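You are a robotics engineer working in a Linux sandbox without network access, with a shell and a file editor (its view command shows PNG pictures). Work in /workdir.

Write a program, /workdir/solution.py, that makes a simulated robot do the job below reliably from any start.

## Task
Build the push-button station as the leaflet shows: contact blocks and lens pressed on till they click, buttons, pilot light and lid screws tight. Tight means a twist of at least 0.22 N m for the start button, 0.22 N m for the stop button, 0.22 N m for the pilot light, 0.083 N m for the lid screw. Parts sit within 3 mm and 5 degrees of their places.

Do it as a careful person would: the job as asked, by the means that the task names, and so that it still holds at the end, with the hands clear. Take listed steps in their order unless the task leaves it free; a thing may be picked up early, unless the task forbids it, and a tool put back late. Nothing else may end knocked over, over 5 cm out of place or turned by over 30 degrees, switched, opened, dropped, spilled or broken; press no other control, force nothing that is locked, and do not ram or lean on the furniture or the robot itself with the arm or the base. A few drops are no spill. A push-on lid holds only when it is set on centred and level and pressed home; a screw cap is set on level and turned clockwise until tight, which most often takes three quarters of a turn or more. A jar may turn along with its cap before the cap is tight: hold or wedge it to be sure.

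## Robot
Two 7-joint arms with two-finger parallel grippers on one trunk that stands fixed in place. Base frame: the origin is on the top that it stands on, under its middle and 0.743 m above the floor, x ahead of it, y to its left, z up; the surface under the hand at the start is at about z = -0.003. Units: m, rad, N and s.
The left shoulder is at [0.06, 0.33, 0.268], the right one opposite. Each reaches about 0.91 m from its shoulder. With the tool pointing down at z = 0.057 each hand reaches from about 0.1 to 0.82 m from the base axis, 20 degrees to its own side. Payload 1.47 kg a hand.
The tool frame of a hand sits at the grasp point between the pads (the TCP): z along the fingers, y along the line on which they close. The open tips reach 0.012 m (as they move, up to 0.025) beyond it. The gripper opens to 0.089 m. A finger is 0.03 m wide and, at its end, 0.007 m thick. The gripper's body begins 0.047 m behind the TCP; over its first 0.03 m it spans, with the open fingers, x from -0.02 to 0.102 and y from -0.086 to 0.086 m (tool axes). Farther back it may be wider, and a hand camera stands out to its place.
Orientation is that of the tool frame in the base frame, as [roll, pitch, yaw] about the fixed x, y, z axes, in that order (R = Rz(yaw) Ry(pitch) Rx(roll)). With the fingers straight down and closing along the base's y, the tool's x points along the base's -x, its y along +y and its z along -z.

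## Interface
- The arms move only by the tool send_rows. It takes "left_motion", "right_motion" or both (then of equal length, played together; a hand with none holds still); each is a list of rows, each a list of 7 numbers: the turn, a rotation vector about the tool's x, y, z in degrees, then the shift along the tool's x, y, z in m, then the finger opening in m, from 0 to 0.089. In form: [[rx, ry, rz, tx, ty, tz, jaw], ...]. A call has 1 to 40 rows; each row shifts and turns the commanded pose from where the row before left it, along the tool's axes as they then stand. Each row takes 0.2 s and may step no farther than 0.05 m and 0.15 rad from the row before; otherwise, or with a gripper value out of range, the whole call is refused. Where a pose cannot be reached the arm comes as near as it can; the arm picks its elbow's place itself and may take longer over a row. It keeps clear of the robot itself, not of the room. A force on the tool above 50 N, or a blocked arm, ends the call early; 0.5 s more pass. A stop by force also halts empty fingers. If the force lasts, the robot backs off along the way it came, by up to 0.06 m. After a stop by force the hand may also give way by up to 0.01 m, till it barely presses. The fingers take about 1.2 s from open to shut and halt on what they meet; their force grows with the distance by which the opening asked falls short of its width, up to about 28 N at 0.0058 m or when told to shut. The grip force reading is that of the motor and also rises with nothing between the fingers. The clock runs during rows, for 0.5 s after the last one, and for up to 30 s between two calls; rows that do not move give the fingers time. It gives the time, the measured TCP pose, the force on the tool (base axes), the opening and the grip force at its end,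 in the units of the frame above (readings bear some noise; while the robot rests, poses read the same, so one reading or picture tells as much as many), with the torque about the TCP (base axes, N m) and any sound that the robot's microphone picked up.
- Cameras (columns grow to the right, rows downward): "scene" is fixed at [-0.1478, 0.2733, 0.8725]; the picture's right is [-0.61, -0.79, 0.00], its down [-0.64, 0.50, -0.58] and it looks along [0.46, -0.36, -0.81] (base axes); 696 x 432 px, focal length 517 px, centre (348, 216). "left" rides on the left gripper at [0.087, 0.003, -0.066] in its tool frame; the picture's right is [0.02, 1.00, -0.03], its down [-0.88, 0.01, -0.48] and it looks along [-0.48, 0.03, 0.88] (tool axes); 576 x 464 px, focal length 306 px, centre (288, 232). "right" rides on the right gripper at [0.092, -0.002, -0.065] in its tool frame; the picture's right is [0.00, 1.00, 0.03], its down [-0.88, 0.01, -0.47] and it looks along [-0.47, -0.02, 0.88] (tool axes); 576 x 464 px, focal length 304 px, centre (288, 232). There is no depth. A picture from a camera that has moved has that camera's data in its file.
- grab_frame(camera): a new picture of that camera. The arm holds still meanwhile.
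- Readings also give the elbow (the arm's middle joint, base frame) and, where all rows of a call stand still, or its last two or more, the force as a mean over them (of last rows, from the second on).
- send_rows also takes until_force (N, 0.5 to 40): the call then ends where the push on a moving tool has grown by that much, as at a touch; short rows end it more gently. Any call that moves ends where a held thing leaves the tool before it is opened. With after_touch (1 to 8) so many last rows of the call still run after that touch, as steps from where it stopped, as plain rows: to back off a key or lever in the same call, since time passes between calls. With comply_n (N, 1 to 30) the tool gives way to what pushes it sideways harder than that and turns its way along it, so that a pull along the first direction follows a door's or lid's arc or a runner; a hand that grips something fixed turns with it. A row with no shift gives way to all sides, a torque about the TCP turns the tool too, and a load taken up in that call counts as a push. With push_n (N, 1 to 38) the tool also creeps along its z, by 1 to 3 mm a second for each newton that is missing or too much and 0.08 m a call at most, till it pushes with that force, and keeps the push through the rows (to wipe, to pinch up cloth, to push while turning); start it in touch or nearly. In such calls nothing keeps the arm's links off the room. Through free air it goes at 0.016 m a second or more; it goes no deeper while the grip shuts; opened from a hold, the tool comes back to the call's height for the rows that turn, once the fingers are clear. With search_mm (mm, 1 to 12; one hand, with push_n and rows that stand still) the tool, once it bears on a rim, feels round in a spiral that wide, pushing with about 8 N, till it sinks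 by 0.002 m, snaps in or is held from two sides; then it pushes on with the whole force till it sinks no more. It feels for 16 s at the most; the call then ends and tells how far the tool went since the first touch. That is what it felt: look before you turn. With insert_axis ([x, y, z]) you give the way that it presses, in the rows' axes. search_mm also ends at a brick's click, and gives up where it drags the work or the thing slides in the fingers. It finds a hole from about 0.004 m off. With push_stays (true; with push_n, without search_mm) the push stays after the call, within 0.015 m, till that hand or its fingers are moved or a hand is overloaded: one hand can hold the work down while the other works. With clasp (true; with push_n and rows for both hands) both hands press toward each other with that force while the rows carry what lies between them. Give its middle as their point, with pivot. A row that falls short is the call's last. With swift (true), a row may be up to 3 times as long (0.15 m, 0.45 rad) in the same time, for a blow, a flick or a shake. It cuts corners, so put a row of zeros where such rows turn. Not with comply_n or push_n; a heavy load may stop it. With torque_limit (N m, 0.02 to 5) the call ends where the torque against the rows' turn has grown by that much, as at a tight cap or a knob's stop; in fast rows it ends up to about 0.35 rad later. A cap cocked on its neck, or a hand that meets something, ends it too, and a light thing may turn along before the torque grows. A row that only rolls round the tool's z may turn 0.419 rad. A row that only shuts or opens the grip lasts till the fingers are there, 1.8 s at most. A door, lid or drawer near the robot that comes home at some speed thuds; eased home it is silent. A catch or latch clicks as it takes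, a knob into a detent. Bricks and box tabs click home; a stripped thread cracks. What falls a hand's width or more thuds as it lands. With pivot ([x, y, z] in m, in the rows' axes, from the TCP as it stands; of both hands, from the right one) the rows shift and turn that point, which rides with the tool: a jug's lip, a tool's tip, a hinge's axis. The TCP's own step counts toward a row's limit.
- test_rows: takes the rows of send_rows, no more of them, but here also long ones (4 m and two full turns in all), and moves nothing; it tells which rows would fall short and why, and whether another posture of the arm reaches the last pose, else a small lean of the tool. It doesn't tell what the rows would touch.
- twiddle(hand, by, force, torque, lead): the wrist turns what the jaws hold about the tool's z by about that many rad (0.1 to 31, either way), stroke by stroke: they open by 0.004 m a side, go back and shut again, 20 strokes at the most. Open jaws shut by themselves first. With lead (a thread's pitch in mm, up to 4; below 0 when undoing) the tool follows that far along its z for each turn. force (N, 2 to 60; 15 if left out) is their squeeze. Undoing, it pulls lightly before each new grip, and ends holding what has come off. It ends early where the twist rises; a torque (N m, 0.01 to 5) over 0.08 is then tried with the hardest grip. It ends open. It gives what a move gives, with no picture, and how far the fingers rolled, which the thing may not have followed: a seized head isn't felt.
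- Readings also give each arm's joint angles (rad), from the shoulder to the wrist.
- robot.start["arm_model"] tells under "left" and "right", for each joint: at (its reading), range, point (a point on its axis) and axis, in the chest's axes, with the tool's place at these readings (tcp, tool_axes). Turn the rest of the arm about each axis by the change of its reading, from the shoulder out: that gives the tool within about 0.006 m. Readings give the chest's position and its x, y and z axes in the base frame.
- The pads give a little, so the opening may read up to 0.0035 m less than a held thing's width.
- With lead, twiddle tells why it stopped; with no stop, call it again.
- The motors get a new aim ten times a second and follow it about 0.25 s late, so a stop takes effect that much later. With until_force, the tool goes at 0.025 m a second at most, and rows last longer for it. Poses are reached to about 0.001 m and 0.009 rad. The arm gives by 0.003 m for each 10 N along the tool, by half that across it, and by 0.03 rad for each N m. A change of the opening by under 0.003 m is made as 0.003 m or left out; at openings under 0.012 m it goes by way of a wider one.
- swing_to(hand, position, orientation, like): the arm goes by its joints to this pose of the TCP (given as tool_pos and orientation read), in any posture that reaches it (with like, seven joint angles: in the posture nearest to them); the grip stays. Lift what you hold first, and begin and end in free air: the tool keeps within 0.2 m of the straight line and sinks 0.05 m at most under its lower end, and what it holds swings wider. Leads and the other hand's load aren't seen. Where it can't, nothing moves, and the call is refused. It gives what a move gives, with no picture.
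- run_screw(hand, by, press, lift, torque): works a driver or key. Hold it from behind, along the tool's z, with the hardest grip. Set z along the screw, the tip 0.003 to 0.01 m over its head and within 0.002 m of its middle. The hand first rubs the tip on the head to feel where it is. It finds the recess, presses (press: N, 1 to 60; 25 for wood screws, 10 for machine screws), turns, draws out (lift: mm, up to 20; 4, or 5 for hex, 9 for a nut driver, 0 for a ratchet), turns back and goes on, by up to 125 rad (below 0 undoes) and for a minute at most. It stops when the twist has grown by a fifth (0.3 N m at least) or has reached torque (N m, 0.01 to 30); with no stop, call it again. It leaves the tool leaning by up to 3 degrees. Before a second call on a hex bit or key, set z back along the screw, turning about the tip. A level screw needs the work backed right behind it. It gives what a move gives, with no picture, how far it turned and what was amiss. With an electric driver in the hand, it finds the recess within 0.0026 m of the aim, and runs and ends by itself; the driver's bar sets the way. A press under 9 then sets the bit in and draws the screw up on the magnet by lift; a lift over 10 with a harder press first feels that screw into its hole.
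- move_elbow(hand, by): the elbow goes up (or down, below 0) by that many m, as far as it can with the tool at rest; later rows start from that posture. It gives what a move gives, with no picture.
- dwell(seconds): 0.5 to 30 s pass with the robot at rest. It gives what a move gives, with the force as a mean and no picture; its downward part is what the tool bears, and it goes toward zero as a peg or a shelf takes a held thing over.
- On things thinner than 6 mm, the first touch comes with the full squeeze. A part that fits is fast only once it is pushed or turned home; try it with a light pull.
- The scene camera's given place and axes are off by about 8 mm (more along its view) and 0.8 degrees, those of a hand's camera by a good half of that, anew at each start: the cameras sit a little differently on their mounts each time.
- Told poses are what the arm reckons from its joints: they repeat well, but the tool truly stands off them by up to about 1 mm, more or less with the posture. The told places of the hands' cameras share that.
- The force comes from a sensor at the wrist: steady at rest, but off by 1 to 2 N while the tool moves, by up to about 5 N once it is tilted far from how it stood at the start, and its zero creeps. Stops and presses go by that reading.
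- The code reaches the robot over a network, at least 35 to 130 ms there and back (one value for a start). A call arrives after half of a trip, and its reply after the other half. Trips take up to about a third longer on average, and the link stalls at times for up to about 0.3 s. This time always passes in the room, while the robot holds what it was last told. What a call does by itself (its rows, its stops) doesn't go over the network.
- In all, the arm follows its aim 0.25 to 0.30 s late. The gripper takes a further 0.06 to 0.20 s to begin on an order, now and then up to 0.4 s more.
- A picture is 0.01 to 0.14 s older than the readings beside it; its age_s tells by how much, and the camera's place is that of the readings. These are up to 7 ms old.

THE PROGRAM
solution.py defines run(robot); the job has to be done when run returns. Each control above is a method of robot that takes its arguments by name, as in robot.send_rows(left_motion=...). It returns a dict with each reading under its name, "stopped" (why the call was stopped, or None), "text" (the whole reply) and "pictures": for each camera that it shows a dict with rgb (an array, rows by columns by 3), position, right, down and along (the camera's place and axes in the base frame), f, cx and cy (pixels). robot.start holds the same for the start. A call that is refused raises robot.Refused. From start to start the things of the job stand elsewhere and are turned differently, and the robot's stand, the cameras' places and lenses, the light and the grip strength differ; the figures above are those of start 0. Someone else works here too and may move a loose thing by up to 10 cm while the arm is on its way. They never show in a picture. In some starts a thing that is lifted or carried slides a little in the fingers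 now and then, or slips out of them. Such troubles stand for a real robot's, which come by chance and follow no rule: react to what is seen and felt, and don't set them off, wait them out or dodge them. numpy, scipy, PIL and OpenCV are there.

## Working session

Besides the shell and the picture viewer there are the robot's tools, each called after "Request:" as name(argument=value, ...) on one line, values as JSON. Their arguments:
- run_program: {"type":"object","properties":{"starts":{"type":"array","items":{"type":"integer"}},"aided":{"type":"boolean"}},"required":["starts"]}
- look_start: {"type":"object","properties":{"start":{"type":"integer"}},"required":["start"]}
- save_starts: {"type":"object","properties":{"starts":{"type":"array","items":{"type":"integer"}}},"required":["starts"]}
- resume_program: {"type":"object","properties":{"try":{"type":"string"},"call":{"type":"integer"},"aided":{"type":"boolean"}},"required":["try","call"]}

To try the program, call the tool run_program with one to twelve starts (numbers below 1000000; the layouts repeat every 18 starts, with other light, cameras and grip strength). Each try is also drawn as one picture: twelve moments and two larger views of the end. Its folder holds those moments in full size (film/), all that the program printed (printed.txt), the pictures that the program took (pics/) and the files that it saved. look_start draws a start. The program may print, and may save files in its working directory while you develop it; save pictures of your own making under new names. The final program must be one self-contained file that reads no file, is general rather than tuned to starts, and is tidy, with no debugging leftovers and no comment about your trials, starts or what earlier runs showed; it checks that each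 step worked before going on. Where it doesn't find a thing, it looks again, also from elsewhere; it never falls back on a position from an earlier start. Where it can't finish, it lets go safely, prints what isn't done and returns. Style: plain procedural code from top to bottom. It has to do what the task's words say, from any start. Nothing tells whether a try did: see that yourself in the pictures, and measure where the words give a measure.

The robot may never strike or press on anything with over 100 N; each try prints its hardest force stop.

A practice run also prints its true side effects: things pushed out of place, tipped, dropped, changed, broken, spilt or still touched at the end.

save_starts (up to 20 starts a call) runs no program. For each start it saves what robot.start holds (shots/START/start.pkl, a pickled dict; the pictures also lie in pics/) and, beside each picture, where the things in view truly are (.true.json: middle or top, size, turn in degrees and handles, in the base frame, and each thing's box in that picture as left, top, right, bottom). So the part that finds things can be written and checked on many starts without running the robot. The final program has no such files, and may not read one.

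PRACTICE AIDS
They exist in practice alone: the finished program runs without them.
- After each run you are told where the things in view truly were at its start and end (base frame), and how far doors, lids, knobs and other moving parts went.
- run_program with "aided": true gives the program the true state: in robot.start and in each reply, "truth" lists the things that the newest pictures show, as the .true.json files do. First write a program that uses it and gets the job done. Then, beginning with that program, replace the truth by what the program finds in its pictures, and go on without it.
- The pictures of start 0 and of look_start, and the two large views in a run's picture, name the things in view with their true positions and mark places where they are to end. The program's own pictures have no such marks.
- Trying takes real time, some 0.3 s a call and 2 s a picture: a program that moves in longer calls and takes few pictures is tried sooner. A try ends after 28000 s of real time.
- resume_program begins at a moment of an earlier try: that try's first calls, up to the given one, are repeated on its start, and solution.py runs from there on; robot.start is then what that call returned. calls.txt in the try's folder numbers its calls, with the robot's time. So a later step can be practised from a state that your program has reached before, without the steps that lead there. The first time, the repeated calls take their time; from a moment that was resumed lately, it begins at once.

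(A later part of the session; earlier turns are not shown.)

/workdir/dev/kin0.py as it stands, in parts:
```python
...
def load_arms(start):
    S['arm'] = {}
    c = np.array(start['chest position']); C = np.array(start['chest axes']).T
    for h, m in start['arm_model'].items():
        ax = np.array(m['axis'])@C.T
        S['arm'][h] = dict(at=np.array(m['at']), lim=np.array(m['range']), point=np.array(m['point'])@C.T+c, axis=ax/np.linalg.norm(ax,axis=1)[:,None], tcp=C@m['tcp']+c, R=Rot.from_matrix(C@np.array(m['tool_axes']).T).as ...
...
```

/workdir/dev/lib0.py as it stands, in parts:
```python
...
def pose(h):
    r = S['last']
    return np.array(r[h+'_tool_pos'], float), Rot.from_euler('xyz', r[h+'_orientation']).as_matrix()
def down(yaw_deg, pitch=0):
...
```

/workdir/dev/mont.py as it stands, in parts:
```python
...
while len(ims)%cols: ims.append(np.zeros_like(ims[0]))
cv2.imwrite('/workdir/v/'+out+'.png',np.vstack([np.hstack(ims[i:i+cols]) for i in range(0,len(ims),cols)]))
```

```bash
cd /workdir/dev; cat > p1_geom.py <<'EOF'
"""Builds the push-button station of the leaflet with two arms and their hand cameras."""
import cv2
import numpy as np
from scipy.spatial.transform import Rotation

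MM = 0.001
EX, EY, EZ = np.eye(3)
HANDS = ("left", "right")
S = {}


# ---------------------------------------------------------------- geometry

def unit(v):
    v = np.asarray(v, float)
    return v / (np.linalg.norm(v, axis=-1, keepdims=True) + 1e-12)


def turn(axis, angle):
    return Rotation.from_rotvec(unit(axis) * angle).as_matrix()


def rotvec(R):
    return Rotation.from_matrix(R).as_rotvec()


def rz(degrees):
    return turn(EZ, np.radians(degrees))


def heading(v):
    return np.degrees(np.arctan2(v[1], v[0]))


def wrap(degrees):
    return (degrees + 180) % 360 - 180


def vec(x, y, z):
    return np.array([x, y, z], float)


# ---------------------------------------------------------------- edge models, in mm
# A piece has convex solids (planes) and edge samples. A sample holds its point, its tangent,
# the normals of the two faces that meet there and a flag for edges seen only as an outline.

def edge_line(a, b, n1, n2, smooth=0, gap=1.5):
    a, b = np.asarray(a, float), np.asarray(b, float)
    count = int(np.clip(round(np.linalg.norm(b - a) / gap), 2, 50))
    at = (np.arange(count)[:, None] + 0.5) / count
    return np.hstack([a + at * (b - a), np.tile(np.r_[unit(b - a), n1, n2, smooth], (count, 1))])


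def box(x0, x1, y0, y1, z0, z1):
    ends = np.array([sorted((x0, x1)), sorted((y0, y1)), sorted((z0, z1))], float)
    planes = [np.r_[np.eye(3)[i] * (2 * k - 1), ends[i, k] * (2 * k - 1)] for i in range(3) for k in (0, 1)]
    edges = []
    for i in range(3):
        j, k = (i + 1) % 3, (i + 2) % 3
        for u in (0, 1):
            for v in (0, 1):
                a = np.zeros(3)
                a[i], a[j], a[k] = ends[i, 0], ends[j, u], ends[k, v]
                b = a.copy()
                b[i] = ends[i, 1]
                edges.append(edge_line(a, b, np.eye(3)[j] * (2 * u - 1), np.eye(3)[k] * (2 * v - 1)))
    return [np.array(planes)], np.vstack(edges)


def ring(radius, centre, normal=EZ):
    """A circle drawn on a flat face, such as the rim of a hole."""
    u = unit(np.cross(normal, EY if abs(normal[1]) < 0.5 else EX))
    v = np.cross(normal, u)
    a = np.linspace(0, 2 * np.pi, 16 if radius < 5 else 48, endpoint=False)[:, None]
    out, along = np.cos(a) * u + np.sin(a) * v, np.cos(a) * v - np.sin(a) * u
    return [], np.hstack([centre + radius * out, along, np.tile(np.r_[normal, normal, 0], (len(a), 1))])


def lathe(profile, x=0.0, y=0.0):
    """A turned body; the profile lists (radius, height) from the foot's rim to the top's rim."""
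    path = np.array([(0, profile[0][1])] + list(profile) + [(0, profile[-1][1])], float)
    step = np.diff(path, axis=0)
    slope = unit(np.c_[step[:, 1], -step[:, 0]])
    count = 24 if path[:, 0].max() < 5 else 48
    a = np.linspace(0, 2 * np.pi, count, endpoint=False)
    out, centre = np.c_[np.cos(a), np.sin(a), 0 * a], vec(x, y, 0)
    solids, edges = [], []
    for i in range(1, len(path) - 1):
        n1, n2 = (out * n[0] + EZ * n[1] for n in slope[i - 1:i + 1])
        edges.append(np.c_[centre + out * path[i, 0] + EZ * path[i, 1], np.cross(EZ, out), n1, n2, 0 * a])
        if step[i, 1] > 0:
            foot, top = (centre + out * r + EZ * z for r, z in path[i:i + 2])
            n1, n3 = n2 @ rz(180 / count), n2 @ rz(-180 / count)
            edges += [edge_line(foot[k], top[k], n1[k], n3[k], 1) for k in range(count)]
            sides = np.c_[n2, np.sum(n2 * foot, 1) - 0.02 * path[i, 0]][::count // 12]
            solids.append(np.vstack([sides, np.r_[EZ, path[i + 1, 1]], np.r_[-EZ, -path[i, 1]]]))
    return solids, np.vstack(edges)


def join(pieces):
    """Joins pieces into a shape in metres and drops the edges that lie inside the union."""
    solids = [s for piece in pieces for s in piece[0]]
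    edges = np.vstack([piece[1] for piece in pieces])
    shape = {"planes": np.vstack(solids) * [1, 1, 1, MM], "first": np.cumsum([0] + [len(s) for s in solids[:-1]])}
    keep = np.ones(len(edges), bool)
    for a, b in ((6, 9), (9, 6)):
        probe = edges[:, :3] + 0.1 * edges[:, a:a + 3] - 0.02 * edges[:, b:b + 3]
        keep &= ~inside(shape, probe * MM)
    edges = edges[keep]
    shape.update(P=edges[:, :3] * MM, T=edges[:, 3:6], A=edges[:, 6:9], B=edges[:, 9:12], smooth=edges[:, 12] > 0)
    return shape


def inside(shape, points, margin=0.0):
    height = points @ shape["planes"][:, :3].T - shape["planes"][:, 3]
    return (np.maximum.reduceat(height, shape["first"], axis=1) < margin).any(1)


def hidden(shape, points, eye, margin=-0.15 * MM):
    """Which points the shape hides from the eye; all in the shape's frame."""
    normals = shape["planes"][:, :3].T
    room = shape["planes"][:, 3] + margin - points @ normals
    rate = (eye - points) @ normals
    rate[np.abs(rate) < 1e-9] = 1e-9
    t = room / rate
    enter = np.maximum.reduceat(np.where(rate < 0, t, 0), shape["first"], axis=1)
    leave = np.minimum.reduceat(np.where(rate > 0, t, 1), shape["first"], axis=1)
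    return (leave > np.maximum(enter, 0)).any(1)
EOF
cat > vis_dev.py <<'EOF'
from p1_geom import *
import p1_geom, pickle, glob
MOUNT={}
def load(path,hand):
    pic,last=pickle.load(open(path,'rb'))
    v=dict(rgb=pic['rgb'],img=cv2.GaussianBlur(pic['rgb'].astype(np.float32),(0,0),0.6),f=pic['f'],mid=np.array([pic['cx']-.5,pic['cy']-.5]),hand=hand,
       C0=Rotation.from_matrix(np.array([pic['right'],pic['down'],pic['along']]).T).as_matrix(),c0=np.array(pic['position']),
       p=np.array(last[hand+'_tool_pos']),R=Rotation.from_euler('xyz',last[hand+'_orientation']).as_matrix(),jaw=last[hand+'_width'],name=path)
    v['C'],v['c']=v['C0'],v['c0']
    return v
def mount(v,m):
    v['C']=v['C0']@Rotation.from_rotvec(m[3:6]).as_matrix(); v['c']=v['c0']+v['C0']@m[:3]
def project(v,X):
    Y=(X-v['c'])@v['C']
    return Y[...,:2]/Y[...,2:]*v['f']+v['mid']
def tip(jaw): return 0.012+0.013*(1-(jaw/0.089)**2)
def fingers(jaw):
    w,t=jaw/MM/2,tip(jaw)/MM
    return join([box(-17,17,k*(w-1),k*(w+10),t-40,t+2) for k in (1,-1)]+[box(-19,19,k*(w-1),k*(w+30),t-90,t-30) for k in (1,-1)])
def visible(shape,R,t,s,v,mask=True):
    eye=(v['c']-t)@R/s
    d=unit(eye-shape['P']); a=np.sum(d*shape['A'],1); b=np.sum(d*shape['B'],1)
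    ok=np.where(shape['smooth'],a*b<0,np.maximum(a,b)>0.05)
    i=np.flatnonzero(ok); i=i[~hidden(shape,shape['P'][i],eye)]
    X=shape['P'][i]*s@R.T+t
    uv=project(v,X); H,W=v['img'].shape[:2]
    ok=(uv>6).all(1)&(uv<[W-7,H-7]).all(1)&((X-v['c'])@v['C'][:,2]>0.02)
    if mask:
        if 'fing' not in v: v['fing']=fingers(v['jaw'])
        ok&=~hidden(v['fing'],(X-v['p'])@v['R'],(v['c']-v['p'])@v['R'])
    return i[ok]
def sample(img,uv):
    uv=uv.astype(np.float32)
    return cv2.remap(img,uv[...,0],uv[...,1],cv2.INTER_LINEAR,borderMode=cv2.BORDER_REPLICATE)
def terms(shape,R,t,s,v,reach,mask=True):
    i=visible(shape,R,t,s,v,mask)
    if len(i)==0: return i,np.zeros((0,3)),np.zeros((0,3)),np.zeros(0),np.zeros(0),np.zeros((0,2))
    X=shape['P'][i]*s@R.T+t; uv=project(v,X)
    tan=unit(project(v,X+1e-4*shape['T'][i]@R.T)-uv); n=tan[:,::-1]*[1,-1]
    k=np.arange(-2*reach-2,2*reach+3)*0.5
    prof=sum(sample(v['img'],uv[:,None]+k[:,None]*n[:,None]+o*tan[:,None]) for o in (-1,0,1))/3
    g=np.linalg.norm(prof[:,2:]-prof[:,:-2],axis=2); k=k[1:-1]
    peak=(g[:,1:-1]>=g[:,2:])&(g[:,1:-1]>g[:,:-2])
    sc=np.sqrt(g[:,1:-1])*peak/(1+(k[1:-1]/reach*1.5)**2)
    j=sc.argmax(1)+1; r=np.arange(len(j))
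    a,b,c=g[r,j-1],g[r,j],g[r,j+1]
    off=k[j]+0.25*np.clip((a-c)/np.minimum(a-2*b+c,-1e-6),-1,1)
    w=np.clip((b-2)/10,0,1)*(sc.max(1)>0)
    Y=(X-v['c'])@v['C']
    G=np.c_[n,-np.sum(n*Y[:,:2],1)/Y[:,2]]*(v['f']/Y[:,2:])@v['C'].T
    return i,X,G,off,w,uv+off[:,None]*n
def overlay(v,items,scale=3,crop=None,gamma=0.7):
    pts=[project(v,sh['P'][visible(sh,R,t,s,v,m)]*s@R.T+t) for sh,R,t,s,m in items]
    al=np.vstack(pts)
    if crop is None:
        lo=np.maximum(al.min(0).astype(int)-12,0); hi=al.max(0).astype(int)+12
    else: lo,hi=np.array(crop[:2]),np.array(crop[2:])
    im=v['rgb'][lo[1]:hi[1],lo[0]:hi[0],::-1]; im=(255*(im/255.)**gamma).astype(np.uint8)
    im=cv2.resize(im,None,fx=scale,fy=scale,interpolation=cv2.INTER_CUBIC)
    for p in (al-lo+.5)*scale-.5: cv2.circle(im,(int(p[0]*16),int(p[1]*16)),10,(255,0,255),-1,cv2.LINE_AA,4)
    return im
def sheet(ims,name,W=1400):
    rows=[[]]
    for im in ims:
        im=im[:,:W]
        if sum(i.shape[1] for i in rows[-1])+im.shape[1]>W: rows.append([])
        rows[-1].append(im)
    out=[]
    for r in rows:
        H=max(i.shape[0] for i in r); r=np.hstack([cv2.copyMakeBorder(i,0,H-i.shape[0],0,0,0) for i in r]); out.append(cv2.copyMakeBorder(r,0,0,0,W-r.shape[1],0))
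    cv2.imwrite('/workdir/v/'+name+'.png',np.vstack(out))
# parametric builds with frozen sample counts
_el=p1_geom.edge_line; _ins=p1_geom.inside
def build(fn,d):
    tape=[]; 
    def el(a,b,n1,n2,smooth=0,gap=1.5):
        e=_el(a,b,n1,n2,smooth,gap); tape.append(len(e)); return e
    def ins(*a):
        r=_ins(*a); tape.append(r); return r
    p1_geom.edge_line,p1_geom.inside=el,ins
    sh=fn(d); D={}
    for k in d:
        it=iter(tape)
        p1_geom.edge_line=lambda a,b,n1,n2,smooth=0,gap=1.5: _el(a,b,n1,n2,smooth,np.linalg.norm(np.array(a,float)-b)/next(it))
        p1_geom.inside=lambda *a: next(it)
        D[k]=(fn({**d,k:d[k]+0.01})['P']-sh['P'])/0.01
    p1_geom.edge_line,p1_geom.inside=_el,_ins
    return sh,D
def bundle(objs,mounts,free_dims,reaches,free_mount=True,view_sd=0.0004,verbose=True,lens=False):
    """objs: dict(fn,d,R,t,s,views,free(list of 'x','y','z','rx','ry','rz','s'))"""
    for reach in reaches:
        idx={}
        def col(k): return idx.setdefault(k,len(idx))
        rows=[]; built={}
        for oi,o in enumerate(objs):
            if id(o['d']) not in built: built[id(o['d'])]=build(o['fn'],o['d'])
            sh,D=built[id(o['d'])]; o['shape']=sh; o['rms']=[]
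            for v in o['views']:
                mount(v,mounts[v['key']]); v['c']=v['c']+v.setdefault('dv',np.zeros(3))
                i,X,G,off,w,tg=terms(sh,o['R'],o['t'],o['s'],v,reach,o.get('mask',True))
                w=w/(1+(off/(0.2*reach))**2); J={}
                o['rms'].append(round(float(np.median(np.abs(off[w>0.1]))),2) if (w>0.1).any() else -1)
                rel=X-o['t']; M=np.cross(rel,G)
                for f in o['free']:
                    J[('o',oi,f)]={'x':G[:,0],'y':G[:,1],'z':G[:,2],'rx':M[:,0],'ry':M[:,1],'rz':M[:,2],'s':np.sum(G*rel,1)/o['s'],'pitch':M@o['R'][:,1]}[f]
                for k in o['d']:
                    if free_dims is True or k in free_dims: J[('d',id(o['d']),k)]=np.sum(G*(D[k][i]*o['s']@o['R'].T),1)
                if free_mount:
                    A=np.c_[-G@v['C0'],-np.cross(X-v['c'],G)@v['C']]
                    for k in range(6): J[('m',v['key'],k)]=A[:,k]
                if view_sd:
                    for k in range(3): J[('v',v['name'],k)]=-G[:,k]
                if lens:
                    Y=(X-v['c'])@v['C']; rad=np.sum(G*((Y*[1,1,0])@v['C'].T),1)
                    J[('f',v['key'])]=rad; J[('k1',v['key'])]=rad*np.sum(Y[:,:2]**2,1)/Y[:,2]**2
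                rows.append(([col(k) for k in J],np.array(list(J.values())).T,off,w))
        H=np.zeros((len(idx),)*2); b=np.zeros(len(idx))
        for c,J,off,w in rows: H[np.ix_(c,c)]+=J.T@(J*w[:,None]); b[c]+=J.T@(w*off)
        V={v['name']:v for o in objs for v in o['views']}
        for k,c in idx.items():
            if k[0]=='v': H[c,c]+=1/view_sd**2; b[c]-=V[k[1]]['dv'][k[2]]/view_sd**2
            elif k[0]=='d': H[c,c]+=0.3
            else: H[c,c]+=10
        x=np.linalg.solve(H,b); DD={id(o['d']):o['d'] for o in objs}
        for k,c in idx.items():
            if k[0]=='o':
                o=objs[k[1]]; f=k[2]
                if f in 'xyz': o['t']=o['t']+np.eye(3)['xyz'.index(f)]*x[c]
                elif f=='s': o['s']+=x[c]
                elif f=='pitch': o['R']=o['R']@turn(EY,x[c])
                else: o['R']=turn(np.eye(3)['xyz'.index(f[1])],x[c])@o['R']
            elif k[0]=='d': DD[k[1]][k[2]]+=x[c]
            elif k[0]=='m': mounts[k[1]][k[2]]+=x[c]
            elif k[0]=='v': V[k[1]]['dv'][k[2]]+=x[c]
            elif verbose: print(k,round(x[c],4))
    if verbose:
        for o in objs: print(o['fn'].__name__,np.round(o['t']*1000,1),'yaw',round(heading(o['R'][:,0]),2),'s',round(o['s'],4),o['rms'])
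        for d in DD.values(): print({k:round(float(v),2) for k,v in d.items()})
        if free_mount:
            for k,m in mounts.items(): print(k,np.round(m[:3]*1000,2),np.round(np.degrees(m[3:]),2))
def lid(d):
    L,W,H=d['L'],d['W'],d['H']
    p=[box(-L,L,-W,W,0,H)]
    for k in (-1,0,1):
        p+=[lathe([(d['ro'],H),(d['ro'],H+d['hc'])],k*d['pitch'],d['yc']),ring(d['ri'],vec(k*d['pitch'],d['yc'],H+d['hc']))]
    for k in (-1,1): p.append(ring(d['rs'],vec(k*d['xs'],d['ys'],H)))
    return join(p)
def base(d):
    L,W,H,T,F=d['L'],d['W'],d['H'],d['T'],d['F']
    p=[box(-L,L,-W,W,0,F),box(-L,L,-W,-W+T,F,H),box(-L,L,W-T,W,F,H)]
    for k in (-1,1):
        p+=[box(k*L,k*(L-T),-W+T,d['n0'],F,H),box(k*L,k*(L-T),d['n1'],W-T,F,H),box(k*L,k*(L-T),d['n0'],d['n1'],F,d['nz'])]
        p+=[box(k*d['px0'],k*d['px1'],d['py0'],d['py1'],F,d['pz']),ring(d['rs'],vec(k*d['xs'],d['ys'],d['pz']))]
        p+=[box(k*d['tx0'],k*d['tx1'],d['ty0'],d['ty1'],F,d['tz'])]
    for i in range(6):
        for k in (-1,1): p.append(lathe([(d['rp'],F),(d['rp'],d['zp'])],(i-2.5)*d['pitch'],d['yp']+k*d['sp']))
    return join(p)
EOF
cat > c1.py <<'EOF'
from vis_dev import *
dl=dict(L=100,W=29,H=34,ro=12,ri=10,hc=2.5,pitch=52,yc=5.5,rs=2.5,xs=91,ys=20.5)
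objs=[];mounts={}
for st,(t,yaw,s) in {14:([0.364,0.156,-0.006],89,0.208/0.2),4:([0.403,0.132,-0.007],-105,0.187/.2)}.items():
    T={x['name']:x for x in pickle.load(open(f'../runs/006_start{st}/start.pkl','rb'))['truth']}; print(T['button box lid'],T['button box base'])
    for h in HANDS:
        vs=[load(f,h) for f in sorted(glob.glob(f'../runs/006_start{st}/{h}_l*.pkl'))]
        for v in vs: v['key']=(st,h)
        mounts[(st,h)]=np.zeros(6)
        objs.append(dict(fn=lid,d=dl,R=rz(yaw),t=np.array(t),s=T['button box lid']['size'][0]/.2,views=vs,free=['x','y','z','rz','s']))
bundle(objs,mounts,[],[14,12,10,8,6],view_sd=0)
bundle(objs,mounts,[k for k in dl if k!='L'],[5,4,3,3,2,2,2])
bundle(objs,mounts,[k for k in dl if k!='L'],[2],lens=True)
for o in objs: print(np.round([v['dv']*1000 for v in o['views']],1).tolist())
pickle.dump((mounts,dl,[(o['R'],o['t'],o['s']) for o in objs]),open('c1.pkl','wb'))
o=objs[0]; sheet([overlay(v,[(o['shape'],o['R'],o['t'],o['s'],True)],2.5) for v in (o['views'][1],o['views'][2],o['views'][5])],'a')
EOF
time python3 c1.py
```

```text
{'name': 'button box lid', 'centre': [0.364, 0.156, 0.013], 'size': [0.204, 0.059, 0.037], 'yaw': 89.0, 'tilt': 0, 'foot_top_z': [-0.006, 0.032]} {'name': 'button box base', 'centre': [0.281, -0.101, 0.022], 'size': [0.204, 0.059, 0.056], 'yaw': -81.0, 'tilt': 0, 'foot_top_z': [-0.006, 0.05]}
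{'name': 'button box lid', 'centre': [0.403, 0.132, 0.01], 'size': [0.187, 0.054, 0.034], 'yaw': -105.0, 'tilt': 0, 'foot_top_z': [-0.007, 0.027]} {'name': 'button box base', 'centre': [0.285, -0.188, 0.018], 'size': [0.187, 0.054, 0.052], 'yaw': 9.0, 'tilt': 0, 'foot_top_z': [-0.007, 0.044]}
lid [365.1 155.7  -5.5] yaw 89.4 s 1.014 [0.79, 0.69, 0.86, 0.62, 0.69, 0.89, 0.9, 0.53]
lid [365.1 155.9  -7.6] yaw 89.21 s 1.0173 [1.43, 0.96, 1.71, 1.64, 1.3, 1.98, 1.76, 0.39]
lid [402.1 131.9  -7.7] yaw -104.56 s 0.9298 [1.08, 0.86, 0.78, 1.21, 0.98, 0.92, 0.58, 0.53]
lid [402.1 132.1  -6.2] yaw -104.94 s 0.9752 [1.36, 0.92, 1.71, 1.12, 1.09, 1.06, 1.48, 0.66]
{'L': 100.0, 'W': 29.0, 'H': 34.0, 'ro': 12.0, 'ri': 10.0, 'hc': 2.5, 'pitch': 52.0, 'yc': 5.5, 'rs': 2.5, 'xs': 91.0, 'ys': 20.5}
(14, 'left') [ 2.18 -0.22  4.26] [-0.15 -0.13 -0.42]
(14, 'right') [ 0.56 -3.76  7.24] [0.94 0.61 0.33]
(4, 'left') [-1.31 -0.65  3.4 ] [ 0.21 -0.42 -0.47]
(4, 'right') [-1.33  5.3  -5.52] [-0.08 -0.32  0.02]
lid [364.8 155.7  -4.6] yaw 89.42 s 1.0147 [0.22, 0.23, 0.13, 0.14, 0.26, 0.12, 0.27, 0.36]
lid [364.4 156.   -4.5] yaw 89.43 s 1.0123 [0.3, 0.22, 0.28, 0.23, 0.38, 0.42, 0.48, 0.12]
lid [402.6 131.9  -6.7] yaw -104.98 s 0.9302 [0.32, 0.21, 0.19, 0.16, 0.35, 0.3, 0.28, 0.13]
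lid [402.6 131.6  -5.7] yaw -103.97 s 0.9407 [0.32, 0.38, 0.35, 0.44, 0.38, 0.37, 0.39, 0.45]
{'L': 100.0, 'W': 28.82, 'H': 32.75, 'ro': 10.87, 'ri': 10.84, 'hc': 3.07, 'pitch': 52.27, 'yc': 4.08, 'rs': 2.42, 'xs': 90.58, 'ys': 19.16}
(14, 'left') [ 1.54 -0.59  4.88] [-0.21  0.02 -0.38]
(14, 'right') [ 1.47 -4.62  7.72] [0.69 0.48 0.22]
(4, 'left') [-2.07 -0.68  3.72] [ 0.22 -0.27  0.02]
(4, 'right') [-2.48  5.14  8.41] [-0.16 -0.03 -1.05]
('f', (14, 'left')) -0.0047
('k1', (14, 'left')) -0.0052
('f', (14, 'right')) -0.0033
('k1', (14, 'right')) -0.0112
('f', (4, 'left')) -0.0031
('k1', (4, 'left')) -0.0076
('f', (4, 'right')) 0.0021
('k1', (4, 'right')) -0.0048
lid [364.8 155.7  -4.6] yaw 89.45 s 1.0195 [0.21, 0.21, 0.11, 0.14, 0.22, 0.11, 0.25, 0.38]
lid [364.4 156.   -4.4] yaw 89.38 s 1.0141 [0.3, 0.2, 0.26, 0.21, 0.35, 0.44, 0.5, 0.13]
lid [402.6 131.9  -6.7] yaw -104.99 s 0.9327 [0.3, 0.2, 0.19, 0.15, 0.32, 0.28, 0.26, 0.14]
lid [402.6 131.6  -6.1] yaw -104.04 s 0.9367 [0.32, 0.44, 0.33, 0.39, 0.4, 0.37, 0.26, 0.44]
{'L': 100.0, 'W': 28.8, 'H': 32.71, 'ro': 10.86, 'ri': 10.85, 'hc': 3.13, 'pitch': 52.18, 'yc': 4.06, 'rs': 2.42, 'xs': 90.55, 'ys': 19.16}
(14, 'left') [ 1.56 -0.32  4.97] [-0.15  0.02 -0.4 ]
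(14, 'right') [ 1.45 -4.59  8.47] [0.7  0.49 0.27]
(4, 'left') [-2.06 -0.63  4.08] [ 0.23 -0.28  0.02]
(4, 'right') [-2.5   4.68  9.78] [-0.22 -0.02 -1.  ]
[[-0.1, 0.2, 0.1], [-0.1, -0.1, -0.4], [0.1, -0.0, 0.4], [0.1, -0.3, -0.5], [-0.1, 0.0, 0.2], [-0.0, 0.0, -0.0], [0.1, -0.1, 0.2], [0.1, 0.2, 0.0]]
[[-0.2, -0.0, -0.0], [0.1, -0.0, -0.3], [0.6, -0.1, -0.0], [0.3, -0.1, -0.3], [0.1, 0.1, 0.2], [-0.3, -0.1, 0.0], [-0.1, 0.1, 0.2], [-0.5, 0.1, 0.2]]
[[-0.4, -0.0, 0.1], [-0.0, 0.3, -0.3], [0.4, 0.1, 0.4], [0.0, -0.3, -0.4], [-0.1, -0.0, 0.3], [0.1, -0.1, -0.1], [0.2, 0.0, -0.2], [-0.2, 0.0, 0.1]]
[[-0.2, 0.1, 0.2], [-0.0, 0.2, -0.3], [0.2, -0.0, 0.1], [-0.3, -0.4, -0.7], [-0.0, 0.1, -0.1], [0.2, -0.1, 0.5], [-0.2, -0.0, 0.3], [0.3, 0.2, 0.0]]
real	0m2.808s
user	0m2.676s
sys	0m0.211s
```

View /workdir/v/a.png

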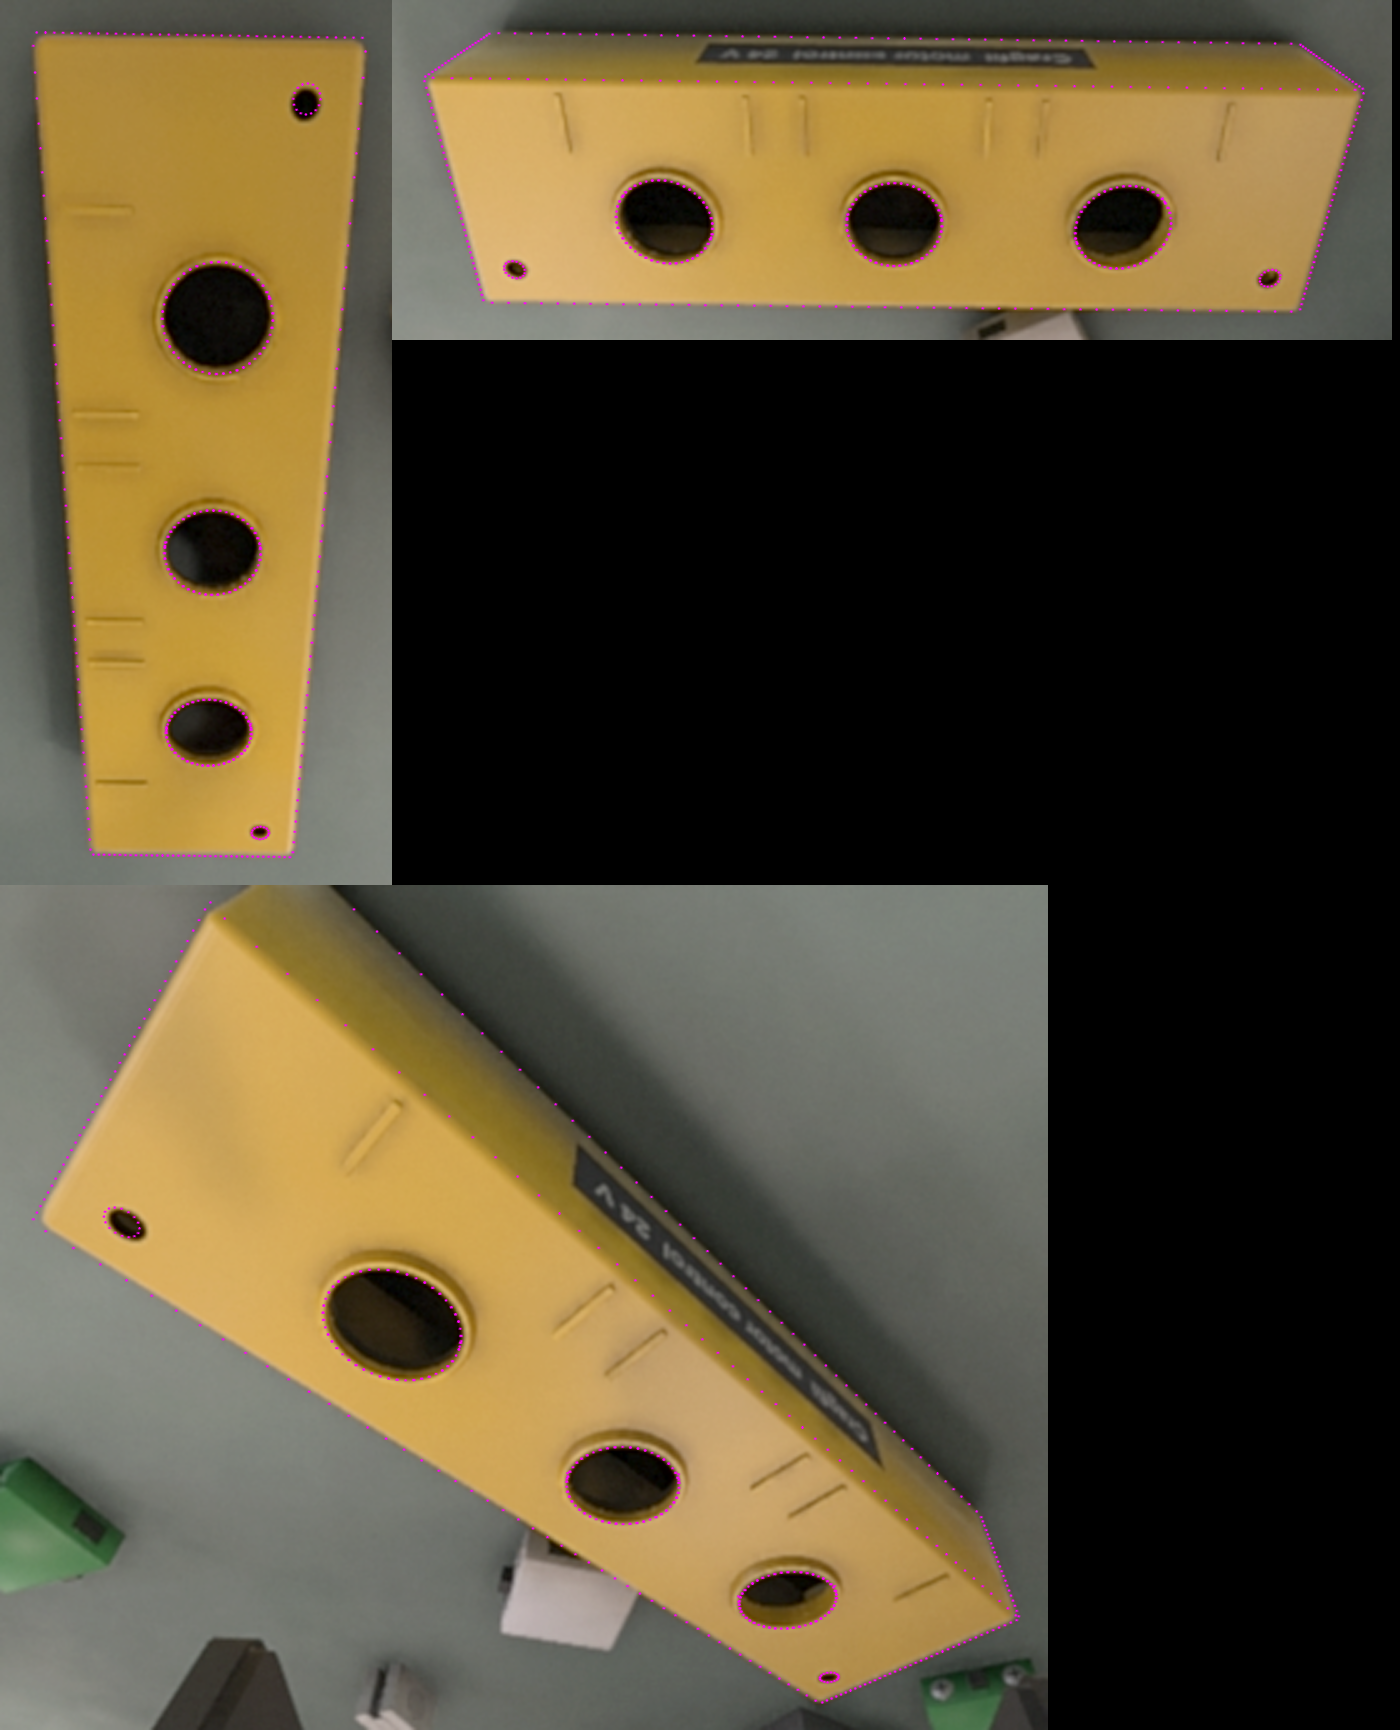

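```bash
cd /workdir/dev; cat > c2.py <<'EOF'
from vis_dev import *
mounts,dl,_=pickle.load(open('c1.pkl','rb'))
db=dict(L=100,W=29,H=22,T=2.5,F=3,n0=-18,n1=0,nz=10,px0=85,px1=96.5,py0=14,py1=25.5,pz=55,rs=2.2,xs=91,ys=19.5,tx0=80,tx1=90,ty0=-25.5,ty1=-23.5,tz=26,rp=1.7,zp=9,pitch=26,yp=0,sp=11)
objs=[]
for st,(t,yaw,s) in {14:([0.281,-0.101,-0.0055],-81,1.018),4:([0.285,-0.188,-0.007],9,0.935)}.items():
    for h in HANDS:
        vs=[load(f,h) for f in sorted(glob.glob(f'../runs/006_start{st}/{h}_b*.pkl'))]
        for v in vs: v['key']=(st,h)
        objs.append(dict(fn=base,d=db,R=rz(yaw),t=np.array(t),s=s,views=vs,free=['x','y','z','rz']))
bundle(objs,mounts,[],[6,5,4],view_sd=0,free_mount=False)
def rect(o,v,z,x0,x1,y0,y1,k=6):
    X,Y=np.meshgrid(np.arange(x0,x1,1/k),np.arange(y1,y0,-1/k))
    P=np.stack([X,Y,0*X+z],-1)*MM*o['s']@o['R'].T+o['t']
    im=sample(v['rgb'],project(v,P))[:,:,::-1]; im=(255*np.clip(im/150.,0,1)**0.8).astype(np.uint8).copy()
    for x in range(x0,x1,10): cv2.line(im,((x-x0)*k,0),((x-x0)*k,8),(0,255,255)); cv2.putText(im,str(x),((x-x0)*k,20),0,.35,(0,255,255))
    for y in range(y0,y1,10): cv2.line(im,(0,(y1-y)*k),(8,(y1-y)*k),(0,255,255)); cv2.putText(im,str(y),(10,(y1-y)*k),0,.35,(0,255,255))
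    return im
o=objs[1]
sheet([rect(o,o['views'][3],22,-110,110,-40,40),overlay(o['views'][1],[(o['shape'],o['R'],o['t'],o['s'],True)],3,gamma=.5),overlay(o['views'][5],[(o['shape'],o['R'],o['t'],o['s'],True)],3,gamma=.5)],'a')
EOF
time python3 c2.py
```

```text
base [ 280.8 -100.9   -5.8] yaw -81.07 s 1.018 [0.83, 1.1, 0.57, 0.86, 1.08, 1.09]
base [ 280.8 -101.2   -5.9] yaw -81.09 s 1.018 [0.83, 1.18, 0.65, 0.69, 1.17, 0.84]
base [ 284.8 -187.8   -7.2] yaw 9.11 s 0.935 [1.1, 0.84, 0.51, 0.53, 0.97, 0.81]
base [ 285.2 -188.    -7. ] yaw 9.66 s 0.935 [0.98, 0.7, 0.94, 0.68, 0.98, 0.86]
{'L': 100.0, 'W': 29.0, 'H': 22.0, 'T': 2.5, 'F': 3.0, 'n0': -18.0, 'n1': 0.0, 'nz': 10.0, 'px0': 85.0, 'px1': 96.5, 'py0': 14.0, 'py1': 25.5, 'pz': 55.0, 'rs': 2.2, 'xs': 91.0, 'ys': 19.5, 'tx0': 80.0, 'tx1': 90.0, 'ty0': -25.5, 'ty1': -23.5, 'tz': 26.0, 'rp': 1.7, 'zp': 9.0, 'pitch': 26.0, 'yp': 0.0, 'sp': 11.0}
real	0m2.657s
user	0m3.756s
sys	0m0.139s
```

View /workdir/v/a.png

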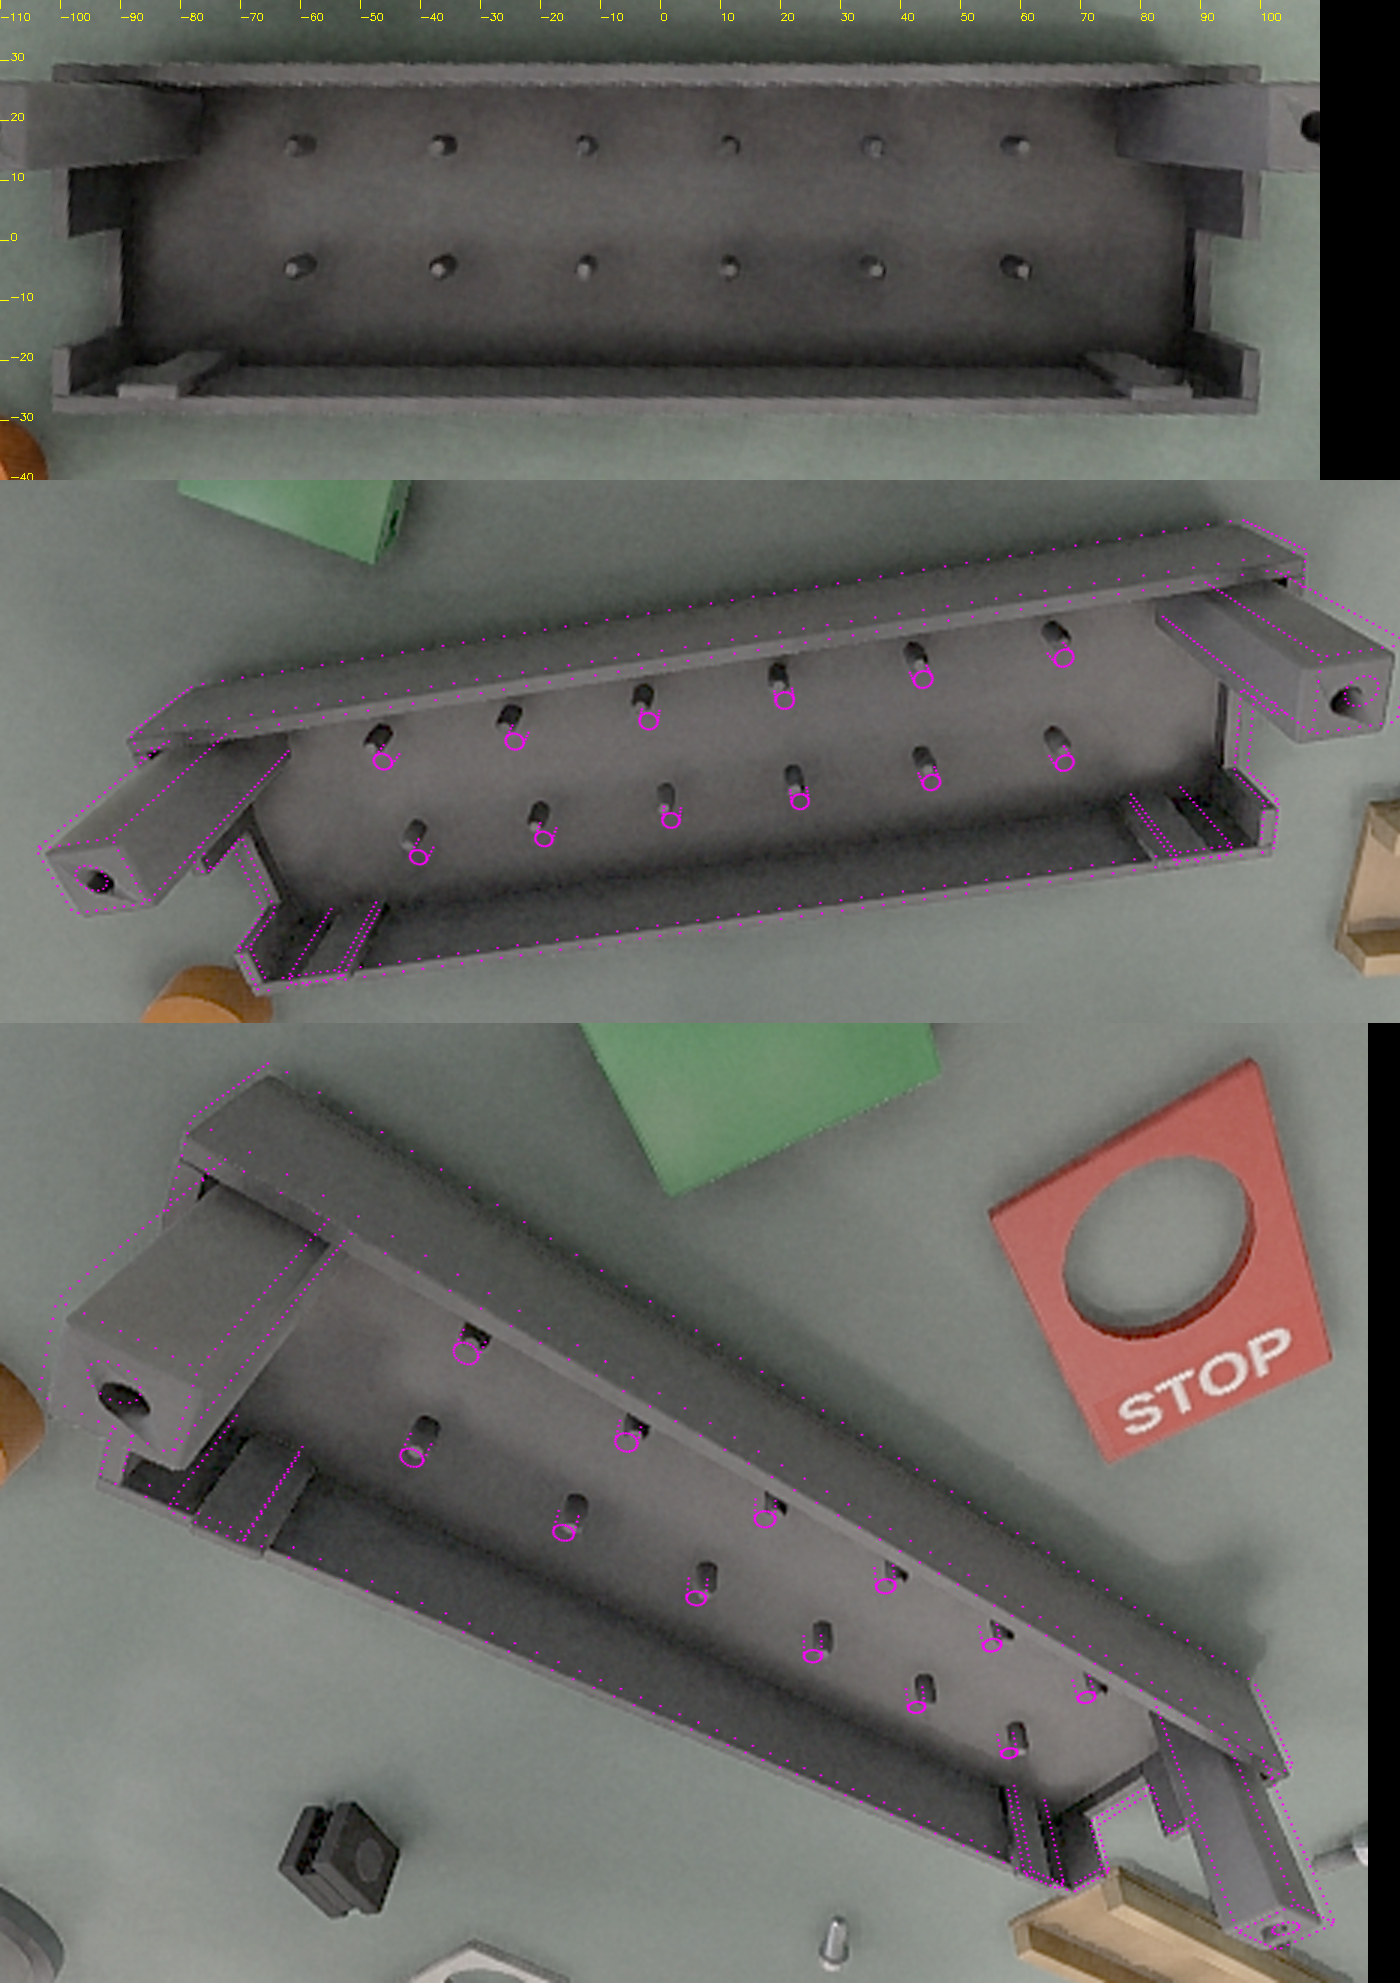

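```bash
cd /workdir/dev; cat > c2.py <<'EOF'
from vis_dev import *
mounts,dl,lp=pickle.load(open('c1.pkl','rb'))
db=dict(L=100,W=29,H=22,T=2.5,F=3,n0=-18,n1=0,nz=7,px0=84,px1=96.5,py0=12.5,py1=25.5,pz=55,rs=2.2,xs=90.3,ys=19.2,tx0=78,tx1=88,ty0=-25.8,ty1=-23.8,tz=26,rp=1.6,zp=9,pitch=26,yp=4,sp=11)
objs=[];k=0
dl.update(ro=13,ri=11,hc=2.5,H=34)
for st,(t,yaw,s) in {14:([0.281,-0.101,-0.0055],-81,1.018),4:([0.285,-0.188,-0.007],9,0.935)}.items():
    for h in HANDS:
        vs=[load(f,h) for f in sorted(glob.glob(f'../runs/006_start{st}/{h}_b*.pkl'))]
        for v in vs: v['key']=(st,h)
        objs.append(dict(fn=base,d=db,R=rz(yaw),t=np.array(t),s=s,views=vs,free=['x','y','z','rz','s']))
bundle(objs,mounts,[],[6,5,4,4,3,3],verbose=False)
fd=[k for k in db if k!='L']
bundle(objs,mounts,fd,[3,3,3,2,2,2,2,1,1,1])
bundle(objs,mounts,fd,[1],lens=True,verbose=True)
for o in objs: print(np.round([v['dv']*1000 for v in o['views']],1).tolist())
pickle.dump((mounts,db,[(o['R'],o['t'],o['s']) for o in objs]),open('c2.pkl','wb'))
o=objs[1]
sheet([overlay(o['views'][1],[(o['shape'],o['R'],o['t'],o['s'],True)],2.5,gamma=.5)],'a',1200)
ims=[]
for n in ('89','35','00'):
    v=load(f'../runs/006_start14/right_f{n}.pkl','right'); ims.append((255*(v['rgb'][250:,:,::-1]/255.)**.5).astype(np.uint8))
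sheet([cv2.resize(i,None,fx=1.2,fy=1.2) for i in ims],'b')
EOF
time python3 c2.py
```

```text
base [ 281.1 -101.    -5.5] yaw -81.24 s 1.0405 [0.2, 0.16, 0.19, 0.21, 0.2, 0.19]
base [ 281.  -100.6   -7.4] yaw -81.2 s 1.1073 [0.18, 0.15, 0.18, 0.2, 0.21, 0.17]
base [ 284.9 -187.6   -7. ] yaw 9.09 s 0.9275 [0.15, 0.18, 0.17, 0.2, 0.13, 0.18]
base [ 285.3 -187.8   -3.9] yaw 9.12 s 0.8564 [0.21, 0.22, 0.18, 0.26, 0.21, 0.2]
{'L': 100.0, 'W': 28.91, 'H': 23.23, 'T': 2.78, 'F': 2.96, 'n0': -18.16, 'n1': 0.22, 'nz': 7.14, 'px0': 84.1, 'px1': 96.12, 'py0': 13.03, 'py1': 24.91, 'pz': 54.37, 'rs': 2.02, 'xs': 90.22, 'ys': 19.04, 'tx0': 77.21, 'tx1': 87.09, 'ty0': -25.36, 'ty1': -23.21, 'tz': 27.19, 'rp': 1.3, 'zp': 10.6, 'pitch': 25.89, 'yp': 4.07, 'sp': 10.58}
(14, 'left') [ 1.99 -0.44  0.64] [-0.18 -0.09 -0.3 ]
(14, 'right') [ 1.79 -6.28 -7.92] [0.37 0.47 0.32]
(4, 'left') [-2.13 -0.57  4.71] [ 0.22 -0.27  0.07]
(4, 'right') [-1.96  4.64 24.5 ] [-0.2  -0.22 -0.1 ]
('f', (14, 'left')) -0.0012
('k1', (14, 'left')) -0.0011
('f', (14, 'right')) -0.0003
('k1', (14, 'right')) -0.0013
('f', (4, 'left')) -0.0013
('k1', (4, 'left')) -0.0011
('f', (4, 'right')) -0.0019
('k1', (4, 'right')) -0.0012
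base [ 281.1 -101.    -5.4] yaw -81.19 s 1.0413 [0.2, 0.16, 0.19, 0.19, 0.19, 0.18]
base [ 281.  -100.6   -7.2] yaw -81.24 s 1.1043 [0.18, 0.14, 0.18, 0.19, 0.21, 0.17]
base [ 284.9 -187.6   -7. ] yaw 9.1 s 0.9298 [0.15, 0.18, 0.17, 0.2, 0.13, 0.18]
base [ 285.3 -187.8   -4.2] yaw 9.13 s 0.8645 [0.2, 0.21, 0.18, 0.26, 0.2, 0.2]
{'L': 100.0, 'W': 28.91, 'H': 23.24, 'T': 2.78, 'F': 2.96, 'n0': -18.16, 'n1': 0.22, 'nz': 7.14, 'px0': 84.09, 'px1': 96.1, 'py0': 13.03, 'py1': 24.91, 'pz': 54.36, 'rs': 2.02, 'xs': 90.2, 'ys': 19.03, 'tx0': 77.2, 'tx1': 87.09, 'ty0': -25.35, 'ty1': -23.21, 'tz': 27.19, 'rp': 1.29, 'zp': 10.6, 'pitch': 25.89, 'yp': 4.08, 'sp': 10.57}
(14, 'left') [ 1.91 -0.43  0.74] [-0.18 -0.07 -0.34]
(14, 'right') [ 1.84 -6.22 -7.34] [0.38 0.45 0.36]
(4, 'left') [-2.11 -0.55  4.54] [ 0.22 -0.28  0.06]
(4, 'right') [-1.98  4.63 23.46] [-0.21 -0.22 -0.1 ]
[[0.1, -0.2, 0.2], [-0.0, 0.1, -0.0], [0.1, -0.0, -0.2], [-0.1, -0.2, 0.0], [-0.2, 0.1, 0.1], [0.0, 0.1, -0.0]]
[[0.1, -0.3, 0.0], [0.3, 0.1, 0.0], [0.1, 0.2, -0.4], [-0.2, -0.1, -0.3], [-0.2, 0.1, -0.6], [-0.1, 0.0, 1.2]]
[[-0.1, -0.2, 0.3], [-0.0, 0.1, -0.2], [0.2, -0.0, -0.0], [-0.0, 0.1, -0.1], [0.0, 0.0, 0.1], [-0.1, 0.0, -0.1]]
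[[-0.1, 0.1, -0.4], [0.1, 0.0, -0.5], [0.1, 0.1, -0.5], [-0.3, -0.0, 0.9], [0.3, 0.1, 0.3], [-0.1, -0.3, 0.2]]
real	0m11.583s
user	0m16.583s
sys	0m0.197s
```

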